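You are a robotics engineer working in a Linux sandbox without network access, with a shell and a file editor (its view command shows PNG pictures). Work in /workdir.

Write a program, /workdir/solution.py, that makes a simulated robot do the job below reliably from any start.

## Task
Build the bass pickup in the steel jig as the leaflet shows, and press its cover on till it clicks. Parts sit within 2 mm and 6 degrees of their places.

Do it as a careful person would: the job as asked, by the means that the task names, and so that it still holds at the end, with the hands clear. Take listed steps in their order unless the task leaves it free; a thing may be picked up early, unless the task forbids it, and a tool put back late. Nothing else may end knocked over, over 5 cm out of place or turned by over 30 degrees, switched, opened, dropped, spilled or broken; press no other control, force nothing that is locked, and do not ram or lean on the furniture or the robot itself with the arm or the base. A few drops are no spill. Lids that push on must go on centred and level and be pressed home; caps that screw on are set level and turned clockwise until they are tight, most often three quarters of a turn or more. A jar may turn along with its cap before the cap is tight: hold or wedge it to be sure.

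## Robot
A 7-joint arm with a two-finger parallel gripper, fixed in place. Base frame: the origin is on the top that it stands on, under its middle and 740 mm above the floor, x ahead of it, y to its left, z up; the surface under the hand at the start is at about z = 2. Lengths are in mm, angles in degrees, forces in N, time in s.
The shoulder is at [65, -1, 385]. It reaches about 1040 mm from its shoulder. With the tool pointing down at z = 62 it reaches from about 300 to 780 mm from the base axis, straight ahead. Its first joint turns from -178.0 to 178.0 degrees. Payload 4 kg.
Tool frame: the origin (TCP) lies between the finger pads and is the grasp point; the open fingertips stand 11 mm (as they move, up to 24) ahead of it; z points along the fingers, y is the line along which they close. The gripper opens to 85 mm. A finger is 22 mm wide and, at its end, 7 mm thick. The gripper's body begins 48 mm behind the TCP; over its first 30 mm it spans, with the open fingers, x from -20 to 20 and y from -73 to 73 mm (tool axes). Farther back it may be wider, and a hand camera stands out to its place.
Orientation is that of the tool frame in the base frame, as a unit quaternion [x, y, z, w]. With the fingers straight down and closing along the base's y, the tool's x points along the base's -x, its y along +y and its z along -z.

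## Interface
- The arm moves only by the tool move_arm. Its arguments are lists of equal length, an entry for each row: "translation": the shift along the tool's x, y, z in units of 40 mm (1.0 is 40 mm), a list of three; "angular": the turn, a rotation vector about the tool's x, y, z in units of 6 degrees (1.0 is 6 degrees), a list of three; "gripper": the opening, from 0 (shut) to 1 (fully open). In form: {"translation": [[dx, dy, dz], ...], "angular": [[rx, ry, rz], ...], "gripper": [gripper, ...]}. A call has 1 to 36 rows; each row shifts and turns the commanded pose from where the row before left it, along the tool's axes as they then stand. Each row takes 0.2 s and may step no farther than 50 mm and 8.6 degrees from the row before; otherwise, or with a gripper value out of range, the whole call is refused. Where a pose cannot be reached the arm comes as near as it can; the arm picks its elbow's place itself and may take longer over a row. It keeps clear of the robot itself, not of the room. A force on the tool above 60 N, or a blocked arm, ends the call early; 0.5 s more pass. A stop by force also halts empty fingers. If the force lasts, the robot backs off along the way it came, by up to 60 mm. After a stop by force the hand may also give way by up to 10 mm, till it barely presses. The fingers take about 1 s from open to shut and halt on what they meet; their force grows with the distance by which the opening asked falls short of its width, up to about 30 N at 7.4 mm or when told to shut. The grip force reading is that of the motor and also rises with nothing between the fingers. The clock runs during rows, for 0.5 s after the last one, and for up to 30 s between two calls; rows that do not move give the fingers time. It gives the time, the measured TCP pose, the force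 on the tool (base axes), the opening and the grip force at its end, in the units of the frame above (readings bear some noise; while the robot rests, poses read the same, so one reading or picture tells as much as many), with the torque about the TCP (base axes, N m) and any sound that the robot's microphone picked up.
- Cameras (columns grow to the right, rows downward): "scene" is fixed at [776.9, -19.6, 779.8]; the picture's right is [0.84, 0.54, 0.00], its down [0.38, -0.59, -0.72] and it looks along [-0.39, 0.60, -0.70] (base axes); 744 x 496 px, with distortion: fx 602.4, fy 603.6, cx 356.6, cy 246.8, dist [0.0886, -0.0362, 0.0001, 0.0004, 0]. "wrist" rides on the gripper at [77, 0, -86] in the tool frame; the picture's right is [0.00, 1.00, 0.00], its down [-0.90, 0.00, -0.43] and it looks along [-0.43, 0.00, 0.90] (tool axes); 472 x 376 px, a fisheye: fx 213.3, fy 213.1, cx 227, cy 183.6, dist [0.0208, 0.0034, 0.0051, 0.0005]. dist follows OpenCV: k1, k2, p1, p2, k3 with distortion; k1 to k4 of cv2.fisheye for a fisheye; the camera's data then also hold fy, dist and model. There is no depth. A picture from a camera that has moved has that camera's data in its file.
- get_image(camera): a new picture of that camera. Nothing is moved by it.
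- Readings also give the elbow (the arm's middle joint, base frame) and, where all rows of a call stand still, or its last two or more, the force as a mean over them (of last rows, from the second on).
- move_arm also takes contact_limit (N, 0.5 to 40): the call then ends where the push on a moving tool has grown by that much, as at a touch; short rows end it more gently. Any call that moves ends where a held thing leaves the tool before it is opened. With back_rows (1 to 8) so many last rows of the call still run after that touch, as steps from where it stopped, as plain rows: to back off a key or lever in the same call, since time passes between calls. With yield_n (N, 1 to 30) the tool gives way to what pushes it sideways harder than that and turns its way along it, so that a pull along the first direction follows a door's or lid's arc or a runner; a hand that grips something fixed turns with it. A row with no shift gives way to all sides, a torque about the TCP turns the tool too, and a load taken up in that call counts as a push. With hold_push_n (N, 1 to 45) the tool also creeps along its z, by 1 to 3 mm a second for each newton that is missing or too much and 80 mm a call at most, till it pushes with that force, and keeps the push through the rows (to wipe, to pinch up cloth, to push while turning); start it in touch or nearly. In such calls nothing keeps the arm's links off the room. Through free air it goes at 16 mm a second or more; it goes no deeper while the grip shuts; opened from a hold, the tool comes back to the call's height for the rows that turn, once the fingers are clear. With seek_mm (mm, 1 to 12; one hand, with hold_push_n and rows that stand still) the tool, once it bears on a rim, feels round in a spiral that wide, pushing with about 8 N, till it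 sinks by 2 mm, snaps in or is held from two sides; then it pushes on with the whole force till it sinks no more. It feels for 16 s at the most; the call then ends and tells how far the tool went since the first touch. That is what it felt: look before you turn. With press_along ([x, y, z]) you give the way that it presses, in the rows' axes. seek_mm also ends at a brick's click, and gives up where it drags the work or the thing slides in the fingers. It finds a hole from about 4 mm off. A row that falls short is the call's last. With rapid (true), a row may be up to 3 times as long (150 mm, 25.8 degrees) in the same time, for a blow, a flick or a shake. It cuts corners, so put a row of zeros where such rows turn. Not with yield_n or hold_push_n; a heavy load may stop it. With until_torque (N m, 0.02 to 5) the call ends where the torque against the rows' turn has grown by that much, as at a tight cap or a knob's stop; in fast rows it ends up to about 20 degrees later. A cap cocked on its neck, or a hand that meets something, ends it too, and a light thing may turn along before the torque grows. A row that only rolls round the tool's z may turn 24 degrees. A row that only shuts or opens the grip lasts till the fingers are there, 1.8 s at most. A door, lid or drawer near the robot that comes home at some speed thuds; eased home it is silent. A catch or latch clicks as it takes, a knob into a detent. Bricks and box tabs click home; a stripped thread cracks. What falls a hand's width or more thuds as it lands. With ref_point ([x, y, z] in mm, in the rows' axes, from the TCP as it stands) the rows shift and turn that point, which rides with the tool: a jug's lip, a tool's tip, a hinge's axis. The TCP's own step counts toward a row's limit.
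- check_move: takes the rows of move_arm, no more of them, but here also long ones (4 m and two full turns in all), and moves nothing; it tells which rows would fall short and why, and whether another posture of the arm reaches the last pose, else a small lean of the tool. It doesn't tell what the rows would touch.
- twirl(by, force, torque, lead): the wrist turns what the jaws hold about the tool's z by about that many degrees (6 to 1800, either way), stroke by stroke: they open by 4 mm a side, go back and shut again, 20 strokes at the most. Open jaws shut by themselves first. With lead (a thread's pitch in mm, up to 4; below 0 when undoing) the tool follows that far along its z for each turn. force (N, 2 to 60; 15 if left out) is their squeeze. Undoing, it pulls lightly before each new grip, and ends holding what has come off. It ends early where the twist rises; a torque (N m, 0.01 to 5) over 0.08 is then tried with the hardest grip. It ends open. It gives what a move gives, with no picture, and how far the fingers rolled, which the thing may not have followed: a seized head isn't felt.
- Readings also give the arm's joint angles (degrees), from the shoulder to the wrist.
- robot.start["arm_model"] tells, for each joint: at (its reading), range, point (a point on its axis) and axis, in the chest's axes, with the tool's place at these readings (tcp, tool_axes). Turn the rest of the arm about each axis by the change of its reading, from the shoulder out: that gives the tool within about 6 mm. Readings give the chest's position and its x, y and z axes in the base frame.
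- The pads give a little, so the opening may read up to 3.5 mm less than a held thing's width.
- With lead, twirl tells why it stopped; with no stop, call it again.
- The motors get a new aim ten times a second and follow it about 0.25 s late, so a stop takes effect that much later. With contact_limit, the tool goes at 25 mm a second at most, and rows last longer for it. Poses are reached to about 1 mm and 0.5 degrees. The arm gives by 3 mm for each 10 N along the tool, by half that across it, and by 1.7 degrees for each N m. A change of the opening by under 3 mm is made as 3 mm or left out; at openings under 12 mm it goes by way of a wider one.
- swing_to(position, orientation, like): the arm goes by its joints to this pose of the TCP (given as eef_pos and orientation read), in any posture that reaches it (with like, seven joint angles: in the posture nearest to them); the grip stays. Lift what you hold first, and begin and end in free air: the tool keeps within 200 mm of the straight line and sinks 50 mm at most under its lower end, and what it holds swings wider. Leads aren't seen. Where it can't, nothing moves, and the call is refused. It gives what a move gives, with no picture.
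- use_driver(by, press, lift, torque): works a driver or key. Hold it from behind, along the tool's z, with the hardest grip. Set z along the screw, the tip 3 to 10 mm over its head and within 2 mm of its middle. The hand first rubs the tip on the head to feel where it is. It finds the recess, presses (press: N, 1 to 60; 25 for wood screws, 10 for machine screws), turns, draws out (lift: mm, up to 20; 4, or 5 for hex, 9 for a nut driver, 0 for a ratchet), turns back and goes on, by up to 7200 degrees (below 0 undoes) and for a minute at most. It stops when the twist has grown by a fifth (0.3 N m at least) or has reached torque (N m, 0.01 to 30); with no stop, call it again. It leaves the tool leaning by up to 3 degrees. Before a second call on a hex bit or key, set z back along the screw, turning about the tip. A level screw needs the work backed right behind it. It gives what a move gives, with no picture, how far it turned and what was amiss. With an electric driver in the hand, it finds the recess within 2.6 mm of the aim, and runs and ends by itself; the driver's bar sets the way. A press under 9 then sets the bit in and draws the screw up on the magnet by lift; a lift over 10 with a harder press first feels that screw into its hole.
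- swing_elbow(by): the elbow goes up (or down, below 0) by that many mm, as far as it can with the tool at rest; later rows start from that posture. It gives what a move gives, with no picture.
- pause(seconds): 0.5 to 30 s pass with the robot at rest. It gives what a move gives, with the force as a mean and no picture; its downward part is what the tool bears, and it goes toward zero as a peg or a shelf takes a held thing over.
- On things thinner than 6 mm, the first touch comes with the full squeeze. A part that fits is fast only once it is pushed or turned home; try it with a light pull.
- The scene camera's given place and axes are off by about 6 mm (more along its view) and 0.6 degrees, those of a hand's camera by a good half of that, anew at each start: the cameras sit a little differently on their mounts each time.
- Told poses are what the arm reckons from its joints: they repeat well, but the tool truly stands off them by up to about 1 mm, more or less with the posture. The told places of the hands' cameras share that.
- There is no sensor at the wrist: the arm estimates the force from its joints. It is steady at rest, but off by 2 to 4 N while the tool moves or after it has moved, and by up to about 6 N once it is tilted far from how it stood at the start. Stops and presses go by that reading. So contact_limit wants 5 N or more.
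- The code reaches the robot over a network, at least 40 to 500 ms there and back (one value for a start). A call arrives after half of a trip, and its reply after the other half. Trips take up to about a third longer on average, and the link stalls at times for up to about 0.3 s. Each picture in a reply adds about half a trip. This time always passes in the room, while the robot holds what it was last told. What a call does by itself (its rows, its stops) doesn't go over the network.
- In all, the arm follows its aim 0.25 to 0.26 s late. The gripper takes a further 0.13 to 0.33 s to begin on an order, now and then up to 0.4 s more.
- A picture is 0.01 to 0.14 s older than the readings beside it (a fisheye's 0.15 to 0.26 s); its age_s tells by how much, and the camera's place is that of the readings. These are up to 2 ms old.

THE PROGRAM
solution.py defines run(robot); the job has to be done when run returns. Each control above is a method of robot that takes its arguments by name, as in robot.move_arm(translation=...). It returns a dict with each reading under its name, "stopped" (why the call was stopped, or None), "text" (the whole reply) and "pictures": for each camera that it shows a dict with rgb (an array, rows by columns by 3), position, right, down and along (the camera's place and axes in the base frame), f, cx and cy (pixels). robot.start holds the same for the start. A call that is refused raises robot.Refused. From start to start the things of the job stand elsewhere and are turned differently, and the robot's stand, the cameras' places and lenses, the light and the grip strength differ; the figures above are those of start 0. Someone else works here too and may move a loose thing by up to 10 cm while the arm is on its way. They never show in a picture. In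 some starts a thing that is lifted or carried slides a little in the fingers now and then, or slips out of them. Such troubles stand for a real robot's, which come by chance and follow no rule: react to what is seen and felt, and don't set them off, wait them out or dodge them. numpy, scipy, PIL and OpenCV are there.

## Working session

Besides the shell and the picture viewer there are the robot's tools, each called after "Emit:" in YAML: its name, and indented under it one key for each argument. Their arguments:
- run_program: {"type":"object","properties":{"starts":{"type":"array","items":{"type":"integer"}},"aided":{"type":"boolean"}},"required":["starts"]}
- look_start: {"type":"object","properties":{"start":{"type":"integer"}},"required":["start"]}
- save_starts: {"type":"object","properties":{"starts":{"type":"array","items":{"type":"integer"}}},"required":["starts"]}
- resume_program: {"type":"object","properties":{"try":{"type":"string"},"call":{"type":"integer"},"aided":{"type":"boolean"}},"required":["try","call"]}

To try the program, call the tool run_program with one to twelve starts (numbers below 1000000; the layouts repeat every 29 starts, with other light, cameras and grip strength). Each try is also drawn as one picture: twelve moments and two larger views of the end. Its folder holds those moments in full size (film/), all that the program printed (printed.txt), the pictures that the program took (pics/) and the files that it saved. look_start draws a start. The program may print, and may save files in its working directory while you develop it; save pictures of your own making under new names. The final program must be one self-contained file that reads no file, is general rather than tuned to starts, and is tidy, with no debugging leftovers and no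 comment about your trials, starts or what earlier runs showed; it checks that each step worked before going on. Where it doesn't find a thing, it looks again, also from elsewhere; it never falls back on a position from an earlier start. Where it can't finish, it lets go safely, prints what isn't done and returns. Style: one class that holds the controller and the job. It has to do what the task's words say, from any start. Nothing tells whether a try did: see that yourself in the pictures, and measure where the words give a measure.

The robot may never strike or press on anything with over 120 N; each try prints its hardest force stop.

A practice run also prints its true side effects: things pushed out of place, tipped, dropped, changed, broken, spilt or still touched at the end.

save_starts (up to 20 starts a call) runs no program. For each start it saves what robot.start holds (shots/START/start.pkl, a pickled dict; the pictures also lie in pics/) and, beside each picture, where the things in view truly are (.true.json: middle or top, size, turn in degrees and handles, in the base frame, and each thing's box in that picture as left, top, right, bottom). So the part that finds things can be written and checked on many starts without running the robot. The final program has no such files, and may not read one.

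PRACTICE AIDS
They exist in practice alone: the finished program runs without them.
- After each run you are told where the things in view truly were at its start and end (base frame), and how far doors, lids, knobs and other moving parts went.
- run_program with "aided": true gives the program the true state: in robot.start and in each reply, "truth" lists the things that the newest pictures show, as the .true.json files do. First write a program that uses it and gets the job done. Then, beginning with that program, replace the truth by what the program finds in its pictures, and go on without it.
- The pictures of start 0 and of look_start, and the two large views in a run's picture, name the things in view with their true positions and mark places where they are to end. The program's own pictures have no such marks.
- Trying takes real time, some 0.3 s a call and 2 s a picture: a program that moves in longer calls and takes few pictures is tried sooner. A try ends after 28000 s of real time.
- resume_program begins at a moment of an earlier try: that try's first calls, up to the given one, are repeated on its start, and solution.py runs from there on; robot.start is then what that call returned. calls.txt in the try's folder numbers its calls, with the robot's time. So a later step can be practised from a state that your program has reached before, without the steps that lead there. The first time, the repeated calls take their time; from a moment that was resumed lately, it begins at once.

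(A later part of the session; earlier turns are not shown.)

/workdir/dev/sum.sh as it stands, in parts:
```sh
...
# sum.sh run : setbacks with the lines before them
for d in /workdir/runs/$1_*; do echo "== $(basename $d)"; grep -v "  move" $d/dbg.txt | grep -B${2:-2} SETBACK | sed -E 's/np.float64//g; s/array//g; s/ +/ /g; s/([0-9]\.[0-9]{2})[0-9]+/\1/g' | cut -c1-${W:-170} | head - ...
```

View /workdir/tmp/sus.png

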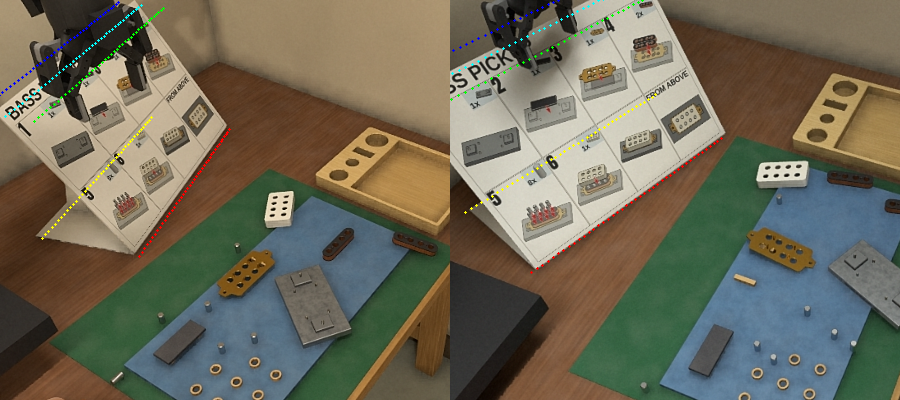

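```bash
cd /workdir
cp -r src tmp/src_v8; python build.py dev; sed -n '/^def colours/,/^def overhead/p' src/e_find.py
```

```text
dev 1647 lines
def colours(view):
    """How far each pixel has the colours of the parts and the table; the board in the picture sets the white."""
    rgb = cv2.GaussianBlur(view.lens["rgb"].astype(np.float32), (0, 0), 0.6)
    tint, light = chroma(rgb), rgb.mean(axis=2)
    board = (tint[..., 0] > 0.16) & (np.abs(tint[..., 1]) < 0.17) & (light > 50)
    if board.sum() > 500:
        tint, light = tint - np.median(tint[board], axis=0) + [0.45, 0.02], light * 125 / np.median(light[board])
    blue, green = tint[..., 0], tint[..., 1]
    warm = ramp(-blue, 0.3, 0.5)
    ground = ramp(blue / 0.45 + green / 0.55, 0.35, 0.75) * (1 - warm)
    grey = 1 - ground - warm
    brass = np.maximum(ramp(green - 0.25 * blue, 0.25, 0.45) * warm, ramp(rgb[..., 1], 225, 245) * 0.7)
    brown = (blue < -0.32) & (blue > -0.9) & (np.abs(green + 0.05) < 0.12) & (light > 60)
    off_wood = (tint - np.median(tint[brown], axis=0) if brown.any() else tint + np.inf) / (0.2, 0.045)
    wood = ramp(-np.linalg.norm(off_wood, axis=-1), -1.4, -0.8) * ramp(light, 50, 65)
    dark = (1 - ground) * ramp(-light, -125, -95)
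    return dict(grey=grey, dark=dark, light=grey * ramp(light, 95, 135), brass=brass, ground=ground, wood=wood,
                copper=ramp(-blue, 0.55, 0.85) * ramp(-green, -0.25, -0.15),
                steel=(1 - ramp(np.hypot(blue, green), 0.18, 0.34)) * ramp(light, 55, 105))


def overhead(views, area, height, names, blockers=()):
```

Emit:
run_program:
  starts: [186,190,192,193,196,199,200,201,204,207,210,212]

```text
start 186: the program ran to its end; ended at 472 s after 233 calls; force stops 0; side effects: none; picture: runs/035_start186/film.png
truly, at the start (base frame, mm): pickup jig middle [421.0, 519.0, 23.0], turned 90.0 degrees; bar magnet middle [345.0, 365.0, 21.0], turned 90.0 degrees; base plate middle [292.0, 523.0, 18.0], turned -29.0 degrees; wound coil middle [311.0, 618.0, 17.0], turned -2.0 degrees; wound coil middle [490.0, 674.0, 17.0], turned -169.0 degrees; pole piece middle [525.0, 599.0, 20.0], turned -171.0 degrees; pole piece middle [504.0, 271.0, 12.0], turned -92.0 degrees; pole piece middle [554.0, 541.0, 12.0], turned 170.0 degrees; pole piece middle [447.0, 288.0, 12.0], turned -110.0 degrees; pole piece middle [283.0, 408.0, 12.0], turned 41.0 degrees; pole piece middle [397.0, 385.0, 20.0], turned 25.0 degrees; pole piece middle [527.0, 479.0, 20.0], turned -141.0 degrees; bass pickup cover middle [288.0, 718.0, 17.0], turned 37.0 degrees; leaflet middle [-11.0, 627.0, 133.0], turned 79.0 degrees
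truly, at the end (base frame, mm): pickup jig middle [421.0, 519.0, 23.0], turned 91.0 degrees; base plate middle [422.0, 520.0, 34.0], turned -89.0 degrees; pole piece middle [433.0, 491.0, 38.0], turned -161.0 degrees; pole piece middle [410.0, 549.0, 38.0], turned -58.0 degrees; pole piece middle [411.0, 530.0, 38.0], turned -137.0 degrees; pole piece middle [433.0, 510.0, 38.0], turned -160.0 degrees; pole piece middle [432.0, 549.0, 38.0], turned -105.0 degrees; pole piece middle [411.0, 491.0, 38.0], turned 2.0 degrees; pole piece middle [411.0, 511.0, 38.0], turned 53.0 degrees; pole piece middle [432.0, 529.0, 38.0], turned -116.0 degrees; bass pickup cover middle [422.0, 520.0, 38.0], turned 91.0 degrees; blue job board middle [415.0, 530.0, 10.0], turned 90.0 degrees; polish bottle middle [480.0, 230.0, 52.0], turned 90.0 degrees; fret oil bottle middle [549.0, 230.0, 43.0], turned 90.0 degrees; orange duster middle [330.0, 168.0, 22.0], its own corners [[281.0, 136.0, 1.0], [255.0, 208.0, 3.0], [375.0, 138.0, 31.0], [395.0, 95.0, 1.0]], 20% lying open; pick tin middle [472.0, 155.0, 30.0], turned 90.0 degrees
The pickup is built and its cover has clicked.

start 190: the program ran to its end; ended at 457 s after 255 calls; force stops 0; side effects: none; picture: runs/035_start190/film.png
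truly, at the start (base frame, mm): pickup jig middle [412.0, 559.0, 23.0], turned -52.0 degrees; bar magnet middle [245.0, 415.0, 21.0], turned 90.0 degrees; base plate middle [288.0, 543.0, 16.0], turned -89.0 degrees; wound coil middle [376.0, 681.0, 17.0], turned 20.0 degrees; wound coil middle [194.0, 575.0, 16.0], turned 50.0 degrees; pole piece middle [227.0, 329.0, 12.0], turned 138.0 degrees; pole piece middle [179.0, 479.0, 12.0], turned -100.0 degrees; pole piece middle [431.0, 747.0, 20.0], turned 73.0 degrees; pole piece middle [176.0, 393.0, 12.0], turned -45.0 degrees; pole piece middle [176.0, 664.0, 12.0], turned -93.0 degrees; pole piece middle [389.0, 321.0, 12.0], turned 3.0 degrees; pole piece middle [325.0, 449.0, 20.0], turned -86.0 degrees; pole piece middle [449.0, 421.0, 12.0], turned -136.0 degrees; bass pickup cover middle [290.0, 760.0, 18.0], turned -159.0 degrees; leaflet middle [-88.0, 654.0, 133.0], turned 89.0 degrees
truly, at the end (base frame, mm): pickup jig middle [412.0, 560.0, 23.0], turned -52.0 degrees; base plate middle [412.0, 560.0, 34.0], turned -52.0 degrees; pole piece middle [398.0, 561.0, 38.0], turned 173.0 degrees; pole piece middle [438.0, 544.0, 38.0], turned -114.0 degrees; pole piece middle [403.0, 589.0, 38.0], turned 113.0 degrees; pole piece middle [421.0, 531.0, 38.0], turned -59.0 degrees; pole piece middle [426.0, 559.0, 38.0], turned -37.0 degrees; pole piece middle [386.0, 576.0, 38.0], turned 50.0 degrees; pole piece middle [415.0, 574.0, 38.0], turned -7.0 degrees; pole piece middle [409.0, 546.0, 38.0], turned 152.0 degrees; bass pickup cover middle [412.0, 560.0, 38.0], turned -52.0 degrees; blue job board middle [315.0, 580.0, 10.0], turned 90.0 degrees; polish bottle middle [380.0, 280.0, 52.0], turned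 90.0 degrees; fret oil bottle middle [449.0, 280.0, 43.0], turned 90.0 degrees; pick tin middle [372.0, 205.0, 30.0], turned 90.0 degrees; wax jar middle [449.0, 205.0, 25.0], turned 90.0 degrees
Setback: stopped in row 8: the held thing left the tool; the commanded pose is now the measured one.
The pickup is built and its cover has clicked.

start 192: the program ran to its end; ended at 571 s after 254 calls; force stops 0; side effects: none; picture: runs/035_start192/film.png
truly, at the start (base frame, mm): pickup jig middle [395.0, 530.0, 23.0], turned 90.0 degrees; bar magnet middle [295.0, 365.0, 21.0], turned 90.0 degrees; base plate middle [260.0, 486.0, 22.0], turned -88.0 degrees; wound coil middle [504.0, 728.0, 14.0], turned -151.0 degrees; wound coil middle [395.0, 695.0, 17.0], turned 90.0 degrees; pole piece middle [495.0, 321.0, 7.0], turned 90.0 degrees; pole piece middle [328.0, 272.0, 12.0], turned 10.0 degrees; pole piece middle [299.0, 631.0, 20.0], turned -147.0 degrees; pole piece middle [466.0, 550.0, 20.0], turned 55.0 degrees; pole piece middle [333.0, 600.0, 20.0], turned -16.0 degrees; pole piece middle [329.0, 346.0, 20.0], turned -174.0 degrees; pole piece middle [371.0, 403.0, 20.0], turned 89.0 degrees; pole piece middle [504.0, 525.0, 12.0], turned 3.0 degrees; bass pickup cover middle [315.0, 695.0, 18.0], turned 90.0 degrees; leaflet middle [-104.0, 656.0, 133.0], turned 107.0 degrees; blue job board middle [365.0, 530.0, 10.0], turned 90.0 degrees
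truly, at the end (base frame, mm): pickup jig middle [395.0, 530.0, 23.0], turned 90.0 degrees; base plate middle [395.0, 531.0, 34.0], turned 90.0 degrees; pole piece middle [385.0, 559.0, 38.0], turned 57.0 degrees; pole piece middle [406.0, 559.0, 38.0], turned 13.0 degrees; pole piece middle [384.0, 521.0, 38.0], turned -165.0 degrees; pole piece middle [406.0, 540.0, 38.0], turned 85.0 degrees; pole piece middle [384.0, 503.0, 38.0], turned -92.0 degrees; pole piece middle [406.0, 521.0, 38.0], turned -135.0 degrees; pole piece middle [385.0, 540.0, 38.0], turned 110.0 degrees; pole piece middle [406.0, 503.0, 38.0], turned 17.0 degrees; bass pickup cover middle [395.0, 531.0, 38.0], turned 90.0 degrees; blue job board middle [365.0, 530.0, 10.0], turned 90.0 degrees; polish bottle middle [430.0, 230.0, 52.0], turned 90.0 degrees; fret oil bottle middle [499.0, 230.0, 43.0], turned 90.0 degrees; pick tin middle [422.0, 155.0, 30.0], turned 90.0 degrees; orange duster middle [280.0, 168.0, 22.0], its own corners [[231.0, 136.0, 1.0], [205.0, 208.0, 3.0], [325.0, 138.0, 31.0], [345.0, 95.0, 1.0]], 20% lying open
The pickup is built and its cover has clicked.

start 193: the program ran to its end; ended at 515 s after 291 calls; force stops 0; side effects: none; picture: runs/035_start193/film.png
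truly, at the start (base frame, mm): pickup jig middle [469.0, 502.0, 23.0], turned -171.0 degrees; bar magnet middle [295.0, 365.0, 21.0], turned 90.0 degrees; base plate middle [226.0, 468.0, 12.0], turned -91.0 degrees; wound coil middle [495.0, 700.0, 14.0], turned 67.0 degrees; wound coil middle [335.0, 641.0, 17.0], turned 126.0 degrees; pole piece middle [433.0, 276.0, 12.0], turned -98.0 degrees; pole piece middle [340.0, 393.0, 20.0], turned 92.0 degrees; pole piece middle [461.0, 605.0, 20.0], turned -177.0 degrees; pole piece middle [308.0, 488.0, 20.0], turned 80.0 degrees; pole piece middle [423.0, 323.0, 20.0], turned 10.0 degrees; pole piece middle [349.0, 495.0, 20.0], turned -98.0 degrees; pole piece middle [500.0, 295.0, 12.0], turned -92.0 degrees; pole piece middle [249.0, 624.0, 20.0], turned -8.0 degrees; bass pickup cover middle [227.0, 685.0, 16.0], turned 8.0 degrees; leaflet middle [-96.0, 604.0, 133.0], turned 108.0 degrees; blue job board middle [365.0, 530.0, 10.0], turned 90.0 degrees
truly, at the end (base frame, mm): pickup jig middle [470.0, 502.0, 23.0], turned -171.0 degrees; base plate middle [470.0, 502.0, 34.0], turned -171.0 degrees; pole piece middle [481.0, 493.0, 38.0], turned -139.0 degrees; pole piece middle [459.0, 511.0, 38.0], turned 43.0 degrees; pole piece middle [478.0, 514.0, 38.0], turned 136.0 degrees; pole piece middle [444.0, 487.0, 38.0], turned 62.0 degrees; pole piece middle [463.0, 490.0, 38.0], turned 2.0 degrees; pole piece middle [441.0, 508.0, 38.0], turned -149.0 degrees; pole piece middle [497.0, 517.0, 38.0], turned -108.0 degrees; pole piece middle [500.0, 496.0, 38.0], turned 14.0 degrees; bass pickup cover middle [470.0, 502.0, 38.0], turned 9.0 degrees; blue job board middle [365.0, 530.0, 10.0], turned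 90.0 degrees; polish bottle middle [430.0, 230.0, 52.0], turned 90.0 degrees; fret oil bottle middle [499.0, 230.0, 43.0], turned 90.0 degrees; pick tin middle [422.0, 155.0, 30.0], turned 90.0 degrees; orange duster middle [280.0, 168.0, 22.0], its own corners [[231.0, 136.0, 1.0], [205.0, 208.0, 3.0], [325.0, 138.0, 31.0], [345.0, 95.0, 1.0]], 20% lying open
Setback: stopped in row 8: the held thing left the tool; the commanded pose is now the measured one.
Setback: the pole is not where it was.
A pole lies amiss and has to be taken up again.
The pickup is built and its cover has clicked.

start 196: the program ran to its end; ended at 477 s after 259 calls; force stops 0; side effects: none; picture: runs/035_start196/film.png
truly, at the start (base frame, mm): pickup jig middle [422.0, 573.0, 23.0], turned -2.0 degrees; bar magnet middle [295.0, 365.0, 21.0], turned 90.0 degrees; base plate middle [234.0, 460.0, 15.0], turned -3.0 degrees; wound coil middle [487.0, 672.0, 16.0], turned -46.0 degrees; wound coil middle [378.0, 730.0, 17.0], turned -61.0 degrees; pole piece middle [338.0, 425.0, 20.0], turned -124.0 degrees; pole piece middle [297.0, 279.0, 12.0], turned 107.0 degrees; pole piece middle [331.0, 725.0, 20.0], turned 174.0 degrees; pole piece middle [359.0, 634.0, 20.0], turned -43.0 degrees; pole piece middle [478.0, 400.0, 20.0], turned 128.0 degrees; pole piece middle [477.0, 501.0, 20.0], turned 126.0 degrees; pole piece middle [350.0, 275.0, 12.0], turned -86.0 degrees; pole piece middle [313.0, 651.0, 20.0], turned -52.0 degrees; bass pickup cover middle [273.0, 578.0, 18.0], turned 11.0 degrees; polish bottle middle [430.0, 230.0, 52.0], turned 90.0 degrees; pick tin middle [422.0, 155.0, 30.0], turned 90.0 degrees
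truly, at the end (base frame, mm): pickup jig middle [422.0, 574.0, 23.0], turned -2.0 degrees; base plate middle [423.0, 574.0, 34.0], turned -2.0 degrees; pole piece middle [451.0, 563.0, 38.0], turned 174.0 degrees; pole piece middle [394.0, 565.0, 38.0], turned 40.0 degrees; pole piece middle [433.0, 585.0, 38.0], turned -125.0 degrees; pole piece middle [432.0, 563.0, 38.0], turned -132.0 degrees; pole piece middle [395.0, 586.0, 38.0], turned 147.0 degrees; pole piece middle [413.0, 564.0, 38.0], turned 73.0 degrees; pole piece middle [452.0, 584.0, 38.0], turned 135.0 degrees; pole piece middle [414.0, 585.0, 38.0], turned -73.0 degrees; bass pickup cover middle [423.0, 574.0, 38.0], turned -3.0 degrees; blue job board middle [365.0, 530.0, 10.0], turned 90.0 degrees; polish bottle middle [430.0, 230.0, 52.0], turned 90.0 degrees; maple caddy middle [365.0, 908.0, 13.0], turned 90.0 degrees; fret oil bottle middle [499.0, 230.0, 43.0], turned 90.0 degrees; pick tin middle [422.0, 155.0, 30.0], turned 90.0 degrees
The pickup is built and its cover has clicked.

start 199: the program ran to its end; ended at 506 s after 266 calls; force stops 0; side effects: none; picture: runs/035_start199/film.png
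truly, at the start (base frame, mm): pickup jig middle [366.0, 553.0, 23.0], turned -124.0 degrees; bar magnet middle [245.0, 365.0, 21.0], turned 90.0 degrees; base plate middle [196.0, 560.0, 19.0], turned -40.0 degrees; wound coil middle [400.0, 695.0, 17.0], turned 90.0 degrees; wound coil middle [334.0, 748.0, 17.0], turned 93.0 degrees; pole piece middle [341.0, 444.0, 20.0], turned -95.0 degrees; pole piece middle [198.0, 439.0, 20.0], turned -15.0 degrees; pole piece middle [283.0, 346.0, 20.0], turned -114.0 degrees; pole piece middle [429.0, 413.0, 20.0], turned 178.0 degrees; pole piece middle [397.0, 445.0, 20.0], turned -170.0 degrees; pole piece middle [388.0, 272.0, 12.0], turned -4.0 degrees; pole piece middle [198.0, 410.0, 20.0], turned 84.0 degrees; pole piece middle [371.0, 407.0, 20.0], turned 124.0 degrees; bass pickup cover middle [246.0, 716.0, 18.0], turned 93.0 degrees; polish bottle middle [380.0, 230.0, 52.0], turned 90.0 degrees; fret oil bottle middle [449.0, 230.0, 43.0], turned 90.0 degrees
truly, at the end (base frame, mm): pickup jig middle [366.0, 553.0, 23.0], turned -124.0 degrees; base plate middle [366.0, 554.0, 34.0], turned -124.0 degrees; pole piece middle [360.0, 524.0, 38.0], turned -90.0 degrees; pole piece middle [363.0, 568.0, 38.0], turned -17.0 degrees; pole piece middle [381.0, 556.0, 38.0], turned -112.0 degrees; pole piece middle [342.0, 537.0, 38.0], turned -98.0 degrees; pole piece middle [370.0, 540.0, 38.0], turned -167.0 degrees; pole piece middle [374.0, 583.0, 38.0], turned -40.0 degrees; pole piece middle [352.0, 552.0, 38.0], turned 63.0 degrees; pole piece middle [392.0, 571.0, 38.0], turned 130.0 degrees; bass pickup cover middle [366.0, 554.0, 38.0], turned 55.0 degrees; blue job board middle [315.0, 530.0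, 10.0], turned 90.0 degrees; polish bottle middle [380.0, 230.0, 52.0], turned 90.0 degrees; fret oil bottle middle [449.0, 230.0, 43.0], turned 90.0 degrees; maple caddy middle [315.0, 908.0, 13.0], turned 90.0 degrees; leaflet middle [-49.0, 540.0, 133.0], turned 90.0 degrees
Setback: the coil is not where it was.
The pickup is built and its cover has clicked.

start 200: the program ran to its end; ended at 591 s after 339 calls; force stops 0; side effects: none; picture: runs/035_start200/film.png
truly, at the start (base frame, mm): pickup jig middle [430.0, 502.0, 23.0], turned -102.0 degrees; bar magnet middle [295.0, 365.0, 21.0], turned 90.0 degrees; base plate middle [283.0, 530.0, 24.0], turned 90.0 degrees; wound coil middle [489.0, 693.0, 15.0], turned -134.0 degrees; wound coil middle [367.0, 720.0, 17.0], turned 152.0 degrees; pole piece middle [348.0, 458.0, 20.0], turned -92.0 degrees; pole piece middle [341.0, 403.0, 20.0], turned 53.0 degrees; pole piece middle [333.0, 604.0, 20.0], turned 122.0 degrees; pole piece middle [253.0, 357.0, 20.0], turned -13.0 degrees; pole piece middle [479.0, 317.0, 20.0], turned 68.0 degrees; pole piece middle [230.0, 569.0, 12.0], turned -136.0 degrees; pole piece middle [346.0, 283.0, 12.0], turned -67.0 degrees; pole piece middle [373.0, 337.0, 20.0], turned -82.0 degrees; bass pickup cover middle [260.0, 723.0, 18.0], turned 141.0 degrees; polish bottle middle [430.0, 230.0, 52.0], turned 90.0 degrees; fret oil bottle middle [499.0, 230.0, 43.0], turned 90.0 degrees
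truly, at the end (base frame, mm): pickup jig middle [430.0, 502.0, 23.0], turned -102.0 degrees; base plate middle [431.0, 503.0, 34.0], turned 78.0 degrees; pole piece middle [418.0, 496.0, 38.0], turned -77.0 degrees; pole piece middle [426.0, 533.0, 38.0], turned 59.0 degrees; pole piece middle [440.0, 492.0, 38.0], turned 113.0 degrees; pole piece middle [422.0, 515.0, 38.0], turned -10.0 degrees; pole piece middle [436.0, 473.0, 38.0], turned -50.0 degrees; pole piece middle [447.0, 529.0, 38.0], turned 169.0 degrees; pole piece middle [443.0, 510.0, 38.0], turned -122.0 degrees; pole piece middle [415.0, 478.0, 38.0], turned -52.0 degrees; bass pickup cover middle [431.0, 503.0, 38.0], turned 79.0 degrees; blue job board middle [365.0, 530.0, 10.0], turned 90.0 degrees; polish bottle middle [430.0, 230.0, 52.0], turned 90.0 degrees; fret oil bottle middle [499.0, 230.0, 43.0], turned 90.0 degrees; pick tin middle [422.0, 155.0, 30.0], turned 90.0 degrees; wax jar middle [499.0, 155.0, 25.0], turned 90.0 degrees
Setback: stopped in row 8: the held thing left the tool; the commanded pose is now the measured one.
Setback: stopped in row 6: the held thing left the tool; the commanded pose is now the measured one.
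A pole lies amiss and has to be taken up again.
The pickup is built and its cover has clicked.

start 201: the program ran to its end; ended at 458 s after 230 calls; force stops 0; side effects: none; picture: runs/035_start201/film.png
truly, at the start (base frame, mm): pickup jig middle [429.0, 405.0, 23.0], turned 115.0 degrees; bar magnet middle [345.0, 265.0, 21.0], turned 90.0 degrees; base plate middle [294.0, 398.0, 18.0], turned -120.0 degrees; wound coil middle [527.0, 572.0, 17.0], turned 110.0 degrees; wound coil middle [448.0, 633.0, 17.0], turned -101.0 degrees; pole piece middle [276.0, 312.0, 12.0], turned 137.0 degrees; pole piece middle [513.0, 173.0, 12.0], turned -146.0 degrees; pole piece middle [551.0, 303.0, 12.0], turned -16.0 degrees; pole piece middle [471.0, 520.0, 20.0], turned -69.0 degrees; pole piece middle [432.0, 217.0, 20.0], turned -77.0 degrees; pole piece middle [426.0, 567.0, 20.0], turned -154.0 degrees; pole piece middle [387.0, 236.0, 20.0], turned -9.0 degrees; pole piece middle [548.0, 385.0, 12.0], turned -168.0 degrees; bass pickup cover middle [323.0, 546.0, 18.0], turned -149.0 degrees; blue job board middle [415.0, 430.0, 10.0], turned 90.0 degrees; polish bottle middle [480.0, 130.0, 52.0], turned 90.0 degrees
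truly, at the end (base frame, mm): pickup jig middle [429.0, 405.0, 23.0], turned 115.0 degrees; base plate middle [430.0, 405.0, 34.0], turned -65.0 degrees; pole piece middle [408.0, 427.0, 38.0], turned 166.0 degrees; pole piece middle [433.0, 375.0, 38.0], turned -142.0 degrees; pole piece middle [436.0, 418.0, 38.0], turned 17.0 degrees; pole piece middle [424.0, 393.0, 38.0], turned 26.0 degrees; pole piece middle [452.0, 383.0, 38.0], turned -149.0 degrees; pole piece middle [444.0, 401.0, 38.0], turned -173.0 degrees; pole piece middle [428.0, 435.0, 38.0], turned -11.0 degrees; pole piece middle [416.0, 410.0, 38.0], turned -124.0 degrees; bass pickup cover middle [430.0, 405.0, 38.0], turned -64.0 degrees; blue job board middle [415.0, 430.0, 10.0], turned 90.0 degrees; polish bottle middle [480.0, 130.0, 52.0], turned 90.0 degrees; fret oil bottle middle [549.0, 130.0, 43.0], turned 90.0 degrees; pick tin middle [472.0, 55.0, 30.0], turned 90.0 degrees; orange duster middle [330.0, 68.0, 22.0], its own corners [[281.0, 36.0, 1.0], [255.0, 108.0, 3.0], [375.0, 38.0, 31.0], [395.0, -5.0, 1.0]], 20% lying open
The pickup is built and its cover has clicked.

start 204: the program ran to its end; ended at 998 s after 391 calls; force stops 0; side effects: none; picture: runs/035_start204/film.png
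truly, at the start (base frame, mm): pickup jig middle [345.0, 480.0, 23.0], turned 90.0 degrees; bar magnet middle [245.0, 315.0, 21.0], turned 90.0 degrees; base plate middle [233.0, 480.0, 24.0], turned 90.0 degrees; wound coil middle [438.0, 659.0, 16.0], turned 46.0 degrees; wound coil middle [444.0, 438.0, 14.0], turned 68.0 degrees; pole piece middle [254.0, 385.0, 20.0], turned -66.0 degrees; pole piece middle [455.0, 281.0, 12.0], turned 13.0 degrees; pole piece middle [445.0, 317.0, 7.0], turned 90.0 degrees; pole piece middle [292.0, 330.0, 20.0], turned -1.0 degrees; pole piece middle [314.0, 599.0, 20.0], turned -79.0 degrees; pole piece middle [300.0, 626.0, 20.0], turned -150.0 degrees; pole piece middle [392.0, 284.0, 20.0], turned -9.0 degrees; pole piece middle [355.0, 224.0, 12.0], turned 62.0 degrees; bass pickup cover middle [193.0, 614.0, 17.0], turned 139.0 degrees; polish bottle middle [380.0, 180.0, 52.0], turned 90.0 degrees; fret oil bottle middle [449.0, 180.0, 43.0], turned 90.0 degrees
truly, at the end (base frame, mm): pickup jig middle [345.0, 480.0, 23.0], turned 90.0 degrees; bar magnet middle [151.0, 481.0, 5.0], turned 90.0 degrees; base plate middle [233.0, 480.0, 24.0], turned 90.0 degrees; wound coil middle [438.0, 659.0, 16.0], turned 46.0 degrees; wound coil middle [444.0, 438.0, 14.0], turned 68.0 degrees; pole piece middle [254.0, 385.0, 20.0], turned -66.0 degrees; pole piece middle [455.0, 281.0, 12.0], turned 13.0 degrees; pole piece middle [445.0, 317.0, 7.0], turned 90.0 degrees; pole piece middle [292.0, 330.0, 20.0], turned -1.0 degrees; pole piece middle [314.0, 599.0, 20.0], turned -79.0 degrees; pole piece middle [300.0, 626.0, 20.0], turned -150.0 degrees; pole piece middle [392.0, 284.0, 20.0], turned -9.0 degrees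; pole piece middle [355.0, 224.0, 12.0], turned 62.0 degrees; bass pickup cover middle [193.0, 614.0, 17.0], turned 139.0 degrees; blue job board middle [315.0, 480.0, 10.0], turned 90.0 degrees; polish bottle middle [380.0, 180.0, 52.0], turned 90.0 degrees
Setback: stopped in row 5: the held thing left the tool; the commanded pose is now the measured one.
Setback: stopped in row 8: the held thing left the tool; the commanded pose is now the measured one.
Setback: there was no room to grasp the magnet.
Setback: there was no room to grasp the magnet.
Setback: there was no room to grasp the magnet.
Setback: the magnet is not where it was.
Setback: no magnet was found.
Setback: the magnet is not where it was.
Setback: there was no room to grasp the magnet.
Setback: no magnet was found.
Setback: no magnet was found.
Setback: the magnet is not where it was.
Setback: no magnet was found.
Not fitted: 1 x magnet, 1 x plate, 2 x coil, 8 x pole, 1 x cover.

start 207: the program ran to its end; ended at 490 s after 251 calls; force stops 0; side effects: none; picture: runs/035_start207/film.png
truly, at the start (base frame, mm): pickup jig middle [529.0, 472.0, 23.0], turned -24.0 degrees; bar magnet middle [345.0, 265.0, 21.0], turned 90.0 degrees; base plate middle [362.0, 470.0, 23.0], turned 176.0 degrees; wound coil middle [526.0, 635.0, 17.0], turned 14.0 degrees; wound coil middle [410.0, 659.0, 17.0], turned -168.0 degrees; pole piece middle [284.0, 182.0, 12.0], turned 5.0 degrees; pole piece middle [499.0, 357.0, 20.0], turned 167.0 degrees; pole piece middle [543.0, 215.0, 12.0], turned -71.0 degrees; pole piece middle [447.0, 378.0, 20.0], turned 135.0 degrees; pole piece middle [403.0, 296.0, 20.0], turned -101.0 degrees; pole piece middle [531.0, 350.0, 20.0],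 turned -135.0 degrees; pole piece middle [434.0, 286.0, 20.0], turned 105.0 degrees; pole piece middle [315.0, 565.0, 20.0], turned 122.0 degrees; bass pickup cover middle [296.0, 623.0, 18.0], turned -163.0 degrees; blue job board middle [415.0, 430.0, 10.0], turned 90.0 degrees; polish bottle middle [480.0, 130.0, 52.0], turned 90.0 degrees
truly, at the end (base frame, mm): pickup jig middle [530.0, 473.0, 23.0], turned -24.0 degrees; base plate middle [530.0, 473.0, 34.0], turned 156.0 degrees; pole piece middle [534.0, 459.0, 38.0], turned -115.0 degrees; pole piece middle [543.0, 479.0, 38.0], turned -176.0 degrees; pole piece middle [517.0, 467.0, 38.0], turned -149.0 degrees; pole piece middle [551.0, 451.0, 38.0], turned 57.0 degrees; pole piece middle [499.0, 475.0, 38.0], turned -84.0 degrees; pole piece middle [560.0, 471.0, 38.0], turned -125.0 degrees; pole piece middle [525.0, 487.0, 38.0], turned 123.0 degrees; pole piece middle [508.0, 495.0, 38.0], turned 122.0 degrees; bass pickup cover middle [530.0, 473.0, 38.0], turned 155.0 degrees; blue job board middle [415.0, 430.0, 10.0], turned 90.0 degrees; fret oil bottle middle [549.0, 130.0, 43.0], turned 90.0 degrees; polish bottle middle [480.0, 130.0, 52.0], turned 90.0 degrees; maple caddy middle [415.0, 808.0, 13.0], turned 90.0 degrees; wax jar middle [549.0, 55.0, 25.0], turned 90.0 degrees
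The pickup is built and its cover has clicked.

start 210: the program ran to its end; ended at 656 s after 367 calls; force stops 0; side effects: none; picture: runs/035_start210/film.png
truly, at the start (base frame, mm): pickup jig middle [435.0, 418.0, 23.0], turned 78.0 degrees; bar magnet middle [245.0, 265.0, 21.0], turned 90.0 degrees; base plate middle [210.0, 414.0, 21.0], turned -11.0 degrees; wound coil middle [446.0, 643.0, 12.0], turned 90.0 degrees; wound coil middle [188.0, 571.0, 14.0], turned 105.0 degrees; pole piece middle [427.0, 306.0, 20.0], turned -39.0 degrees; pole piece middle [231.0, 196.0, 20.0], turned -64.0 degrees; pole piece middle [390.0, 535.0, 20.0], turned 59.0 degrees; pole piece middle [369.0, 171.0, 12.0], turned 67.0 degrees; pole piece middle [302.0, 303.0, 20.0], turned 157.0 degrees; pole piece middle [209.0, 329.0, 20.0], turned -114.0 degrees; pole piece middle [177.0, 326.0, 12.0], turned -121.0 degrees; pole piece middle [177.0, 493.0, 12.0], turned 134.0 degrees; bass pickup cover middle [326.0, 611.0, 18.0], turned 86.0 degrees; leaflet middle [-66.0, 448.0, 133.0], turned 91.0 degrees; blue job board middle [315.0, 430.0, 10.0], turned 90.0 degrees
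truly, at the end (base frame, mm): pickup jig middle [437.0, 418.0, 23.0], turned 79.0 degrees; base plate middle [439.0, 418.0, 34.0], turned 79.0 degrees; pole piece middle [428.0, 411.0, 39.0], turned 4.0 degrees; pole piece middle [456.0, 445.0, 35.0], turned -13.0 degrees; pole piece middle [431.0, 430.0, 38.0], turned 48.0 degrees; pole piece middle [435.0, 449.0, 38.0], turned 80.0 degrees; pole piece middle [452.0, 426.0, 35.0], turned -178.0 degrees; pole piece middle [449.0, 407.0, 36.0], turned -110.0 degrees; pole piece middle [424.0, 393.0, 39.0], turned -46.0 degrees; pole piece middle [445.0, 388.0, 36.0], turned 90.0 degrees; bass pickup cover middle [440.0, 418.0, 38.0], turned 78.0 degrees; blue job board middle [315.0, 430.0, 10.0], turned 90.0 degrees; fret oil bottle middle [449.0, 130.0, 43.0], turned 90.0 degrees; polish bottle middle [380.0, 130.0, 52.0], turned 90.0 degrees; wax jar middle [449.0, 55.0, 25.0], turned 90.0 degrees; pick tin middle [372.0, 55.0, 30.0], turned 90.0 degrees
Setback: stopped in row 5: the held thing left the tool; the commanded pose is now the measured one.
Setback: stopped in row 5: the held thing left the tool; the commanded pose is now the measured one.
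Setback: stopped in row 5: the held thing left the tool; the commanded pose is now the measured one.
Setback: stopped in row 5: the held thing left the tool; the commanded pose is now the measured one.
The pickup is built and its cover has clicked.

start 212: the program ran to its end; ended at 417 s after 242 calls; force stops 0; side effects: none; picture: runs/035_start212/film.png
truly, at the start (base frame, mm): pickup jig middle [345.0, 480.0, 23.0], turned 90.0 degrees; bar magnet middle [245.0, 315.0, 21.0], turned 90.0 degrees; base plate middle [206.0, 507.0, 22.0], turned 48.0 degrees; wound coil middle [429.0, 700.0, 17.0], turned -66.0 degrees; wound coil middle [449.0, 597.0, 14.0], turned 56.0 degrees; pole piece middle [327.0, 358.0, 20.0], turned -123.0 degrees; pole piece middle [385.0, 230.0, 12.0], turned 160.0 degrees; pole piece middle [394.0, 375.0, 20.0], turned -169.0 degrees; pole piece middle [330.0, 580.0, 20.0], turned -76.0 degrees; pole piece middle [306.0, 312.0, 20.0], turned 173.0 degrees; pole piece middle [207.0, 377.0, 20.0], turned 137.0 degrees; pole piece middle [216.0, 232.0, 12.0], turned 103.0 degrees; pole piece middle [245.0, 629.0, 20.0], turned 80.0 degrees; bass pickup cover middle [182.0, 670.0, 16.0], turned -121.0 degrees; leaflet middle [-54.0, 520.0, 133.0], turned 91.0 degrees; blue job board middle [315.0, 480.0, 10.0], turned 90.0 degrees
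truly, at the end (base frame, mm): pickup jig middle [345.0, 480.0, 23.0], turned 90.0 degrees; base plate middle [345.0, 481.0, 34.0], turned 90.0 degrees; pole piece middle [357.0, 472.0, 38.0], turned -72.0 degrees; pole piece middle [356.0, 510.0, 38.0], turned 169.0 degrees; pole piece middle [335.0, 471.0, 38.0], turned -173.0 degrees; pole piece middle [335.0, 491.0, 38.0], turned -71.0 degrees; pole piece middle [335.0, 510.0, 38.0], turned 172.0 degrees; pole piece middle [357.0, 453.0, 38.0], turned 134.0 degrees; pole piece middle [335.0, 452.0, 38.0], turned 65.0 degrees; pole piece middle [356.0, 491.0, 38.0], turned 105.0 degrees; bass pickup cover middle [345.0, 481.0, 38.0], turned -90.0 degrees; blue job board middle [315.0, 480.0, 10.0], turned 90.0 degrees; polish bottle middle [380.0, 180.0, 52.0], turned 90.0 degrees; fret oil bottle middle [449.0, 180.0, 43.0], turned 90.0 degrees; pick tin middle [372.0, 105.0, 30.0], turned 90.0 degrees; leaflet middle [-54.0, 520.0, 133.0], turned 91.0 degrees
The pickup is built and its cover has clicked.
```

```bash
cd /workdir/dev; python tnear.py 035 2>&1 | sed 's/np.float64//g; s/array//g; s/  */ /g' | cut -c1-80 | head -12
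```

```text
035_start186 15.2
035_start190 [((0.0), 199, 'fret o', ([-20., 73., -48.]), (85.0)), ((0.0), 200, 
035_start192 [((8.0), 214, 'fret o', ([-20., 73., -48.]), (81.0)), ((8.4), 215, 
035_start193 [((14.7), 172, 'polish', ([-11., -5., 24.]), (16.0)), ((14.7), 173,
035_start196 -
035_start199 15.8
035_start200 19.5
035_start201 [((14.0), 185, 'fret o', ([-16., 38., -14.]), (73.0)), ((14.0), 186
035_start204 -
035_start207 -
035_start210 15.4
035_start212 17.3
```

```bash
cd /workdir
grep -v "  move" runs/035_start204/dbg.txt | grep -vE " jig [0-9]| hold |elbow| STEP |seated" | sed -E 's/(plate|cover|coil|lying pole|pole) [-0-9]+,[-0-9]+,[-0-9]+ t[0-9]+ [0-9.]+;//g; s/np.float64//g; s/array//g; s/ +/ /g; s/([0-9]\.[0-9]{2})[0-9]+/\1/g' | cut -c1-130 | head -40; cd dev; python vsus.py 035_start190:199 035_start192:214
```

```text
24 inspected 0.75 [344.7 480.75 17.17] 0.28
27 sighted magnet 0.91 [-0.25 0.07 1.11 0.66 -1.28 -0.15]
27 grasp [ 1.26 0. -22.71 -0. -10. 0. ] 45.0 16
31 SETBACK stopped in row 5: the held thing left the tool; the commanded pose is now the measured one
50 survey magnet 244,316,20 t1 0.79; 
53 sighted magnet 0.91 [0.54 0.15 1.19 0.8 0.35 0.38]
53 grasp [ 1.26 0. -22.71 -0. -10. -0. ] 45.0 15
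58 SETBACK stopped in row 8: the held thing left the tool; the commanded pose is now the measured one
77 survey magnet 286,400,13 t3 0.76; 
80 sighted magnet 0.84 [-0.52 -0.26 0.1 2.97 0.12 -0.72]
80 grasp [ 0. -0.15 -13.3 3.93 -3.93 89.94] 85.0 113
84 park [149.59 480.95 18.78] (([ 0., 5., -0.]), (-0.01)) 0.0
91 sighted magnet 0.86 [-2.13 -0.26 -4.62 2.38 2.65 0.25]
91 SETBACK there was no room to grasp the magnet
110 survey magnet 150,482,5 t0 0.38; 
119 on jig magnet [ 1. -0. 11.] t2 s0.37 m0.30; magnet [1. 0. 8.] t8 s0.42 m0.25; magnet [36. 23. 2.] t1 s0.52 m0.24; magnet [-30.
122 sighted magnet 0.83 [-3.51 0.51 -5.74 0.65 4.6 -0.88]
122 SETBACK there was no room to grasp the magnet
141 survey magnet 150,482,4 t1 0.27;
150 on jig magnet [ 0. 0. 10.] t2 s0.39 m0.32; magnet [ 1. 0. 10.] t5 s0.38 m0.23; magnet [36. 23. 3.] t1 s0.50 m0.23; magnet [-14
153 sighted magnet 0.83 [-2.71 0.15 -4.47 -0.66 3.55 -0.47]
153 SETBACK there was no room to grasp the magnet
172 survey magnet 465,772,42 t14 0.30;
181 on jig magnet [ 0. 0. 11.] t1 s0.36 m0.29; magnet [ 2. 1. 11.] t7 s0.41 m0.24; magnet [36. 23. 3.] t0 s0.52 m0.23; magnet [-17
184 sighted magnet 0.54 [17.32 -1.43 2.43 -7.95 7.77 3.44]
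184 SETBACK the magnet is not where it was
203 survey magnet 253,202,1 t7 0.19;
212 on jig magnet [ 0. 0. 11.] t2 s0.36 m0.29; magnet [ 1. -0. 9.] t8 s0.42 m0.25; magnet [36. 23. 2.] t2 s0.52 m0.23; magnet [-14
212 SETBACK no magnet was found
231 survey magnet 465,770,44 t18 0.20;
240 on jig magnet [ 0. -0. 11.] t2 s0.39 m0.31; magnet [ 2. 0. 11.] t9 s0.38 m0.23; magnet [-14. 125. 1.] t4 s0.47 m0.19; magnet [
243 sighted magnet 0.57 [-7.71 -5.22 4.7 -1.84 -6.34 3.63]
243 SETBACK the magnet is not where it was
262 survey magnet 151,481,4 t2 0.19;
271 on jig magnet [ 0. -0. 11.] t2 s0.37 m0.29; magnet [36. 22. 4.] t4 s0.49 m0.21; magnet [ 2. 1. 11.] t7 s0.35 m0.21; magnet [-2
274 sighted magnet 0.88 [-6.01 0.68 -5.45 2.74 -0.36 0.97]
274 SETBACK there was no room to grasp the magnet
293 survey magnet 124,758,23 t27 0.19;
303 on jig magnet [ 0. 0. 11.] t2 s0.38 m0.31; magnet [ 2. -0. 11.] t8 s0.38 m0.23; magnet [36. 23. 3.] t0 s0.51 m0.22; magnet [-3
303 SETBACK no magnet was found
```

View /workdir/runs/035_start204/film.png

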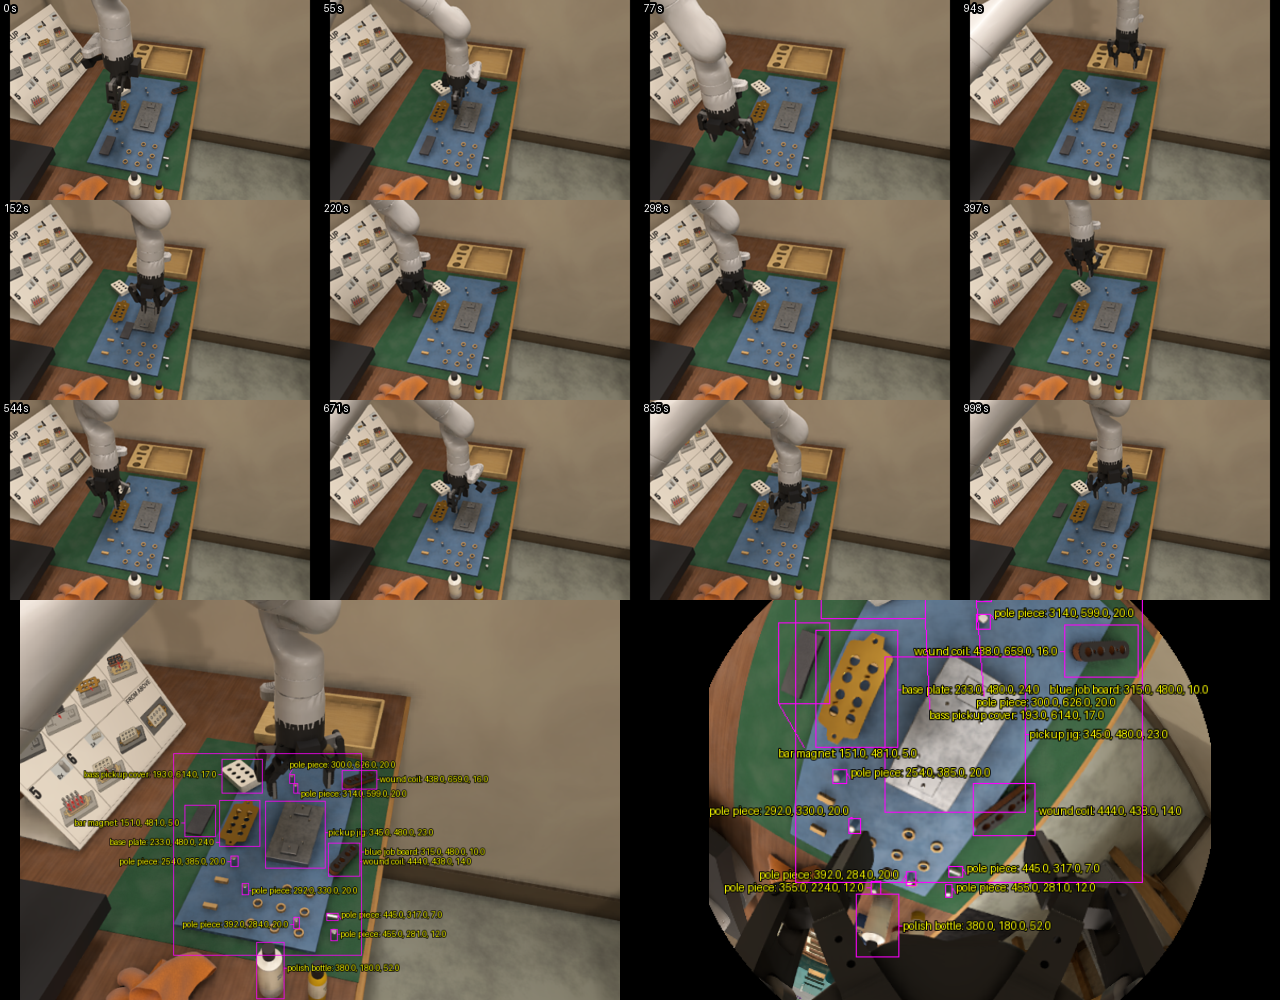

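View /workdir/tmp/sus.png

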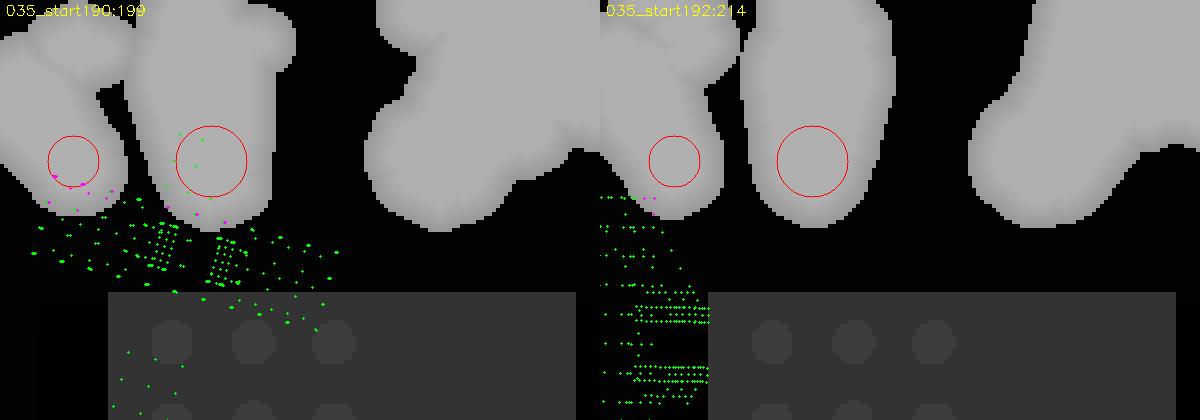

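```bash
cd /workdir; ls; wc -l src/*
```

```text
build.py
dev
pics
runs
shots
solution.py
src
start0
tmp
   92 src/a_head.py
  138 src/b_shapes.py
   87 src/c_vision.py
  100 src/d_fit.py
  279 src/e_find.py
  186 src/f_plan.py
  453 src/j_job.py
  262 src/k_job.py
 1597 total
```

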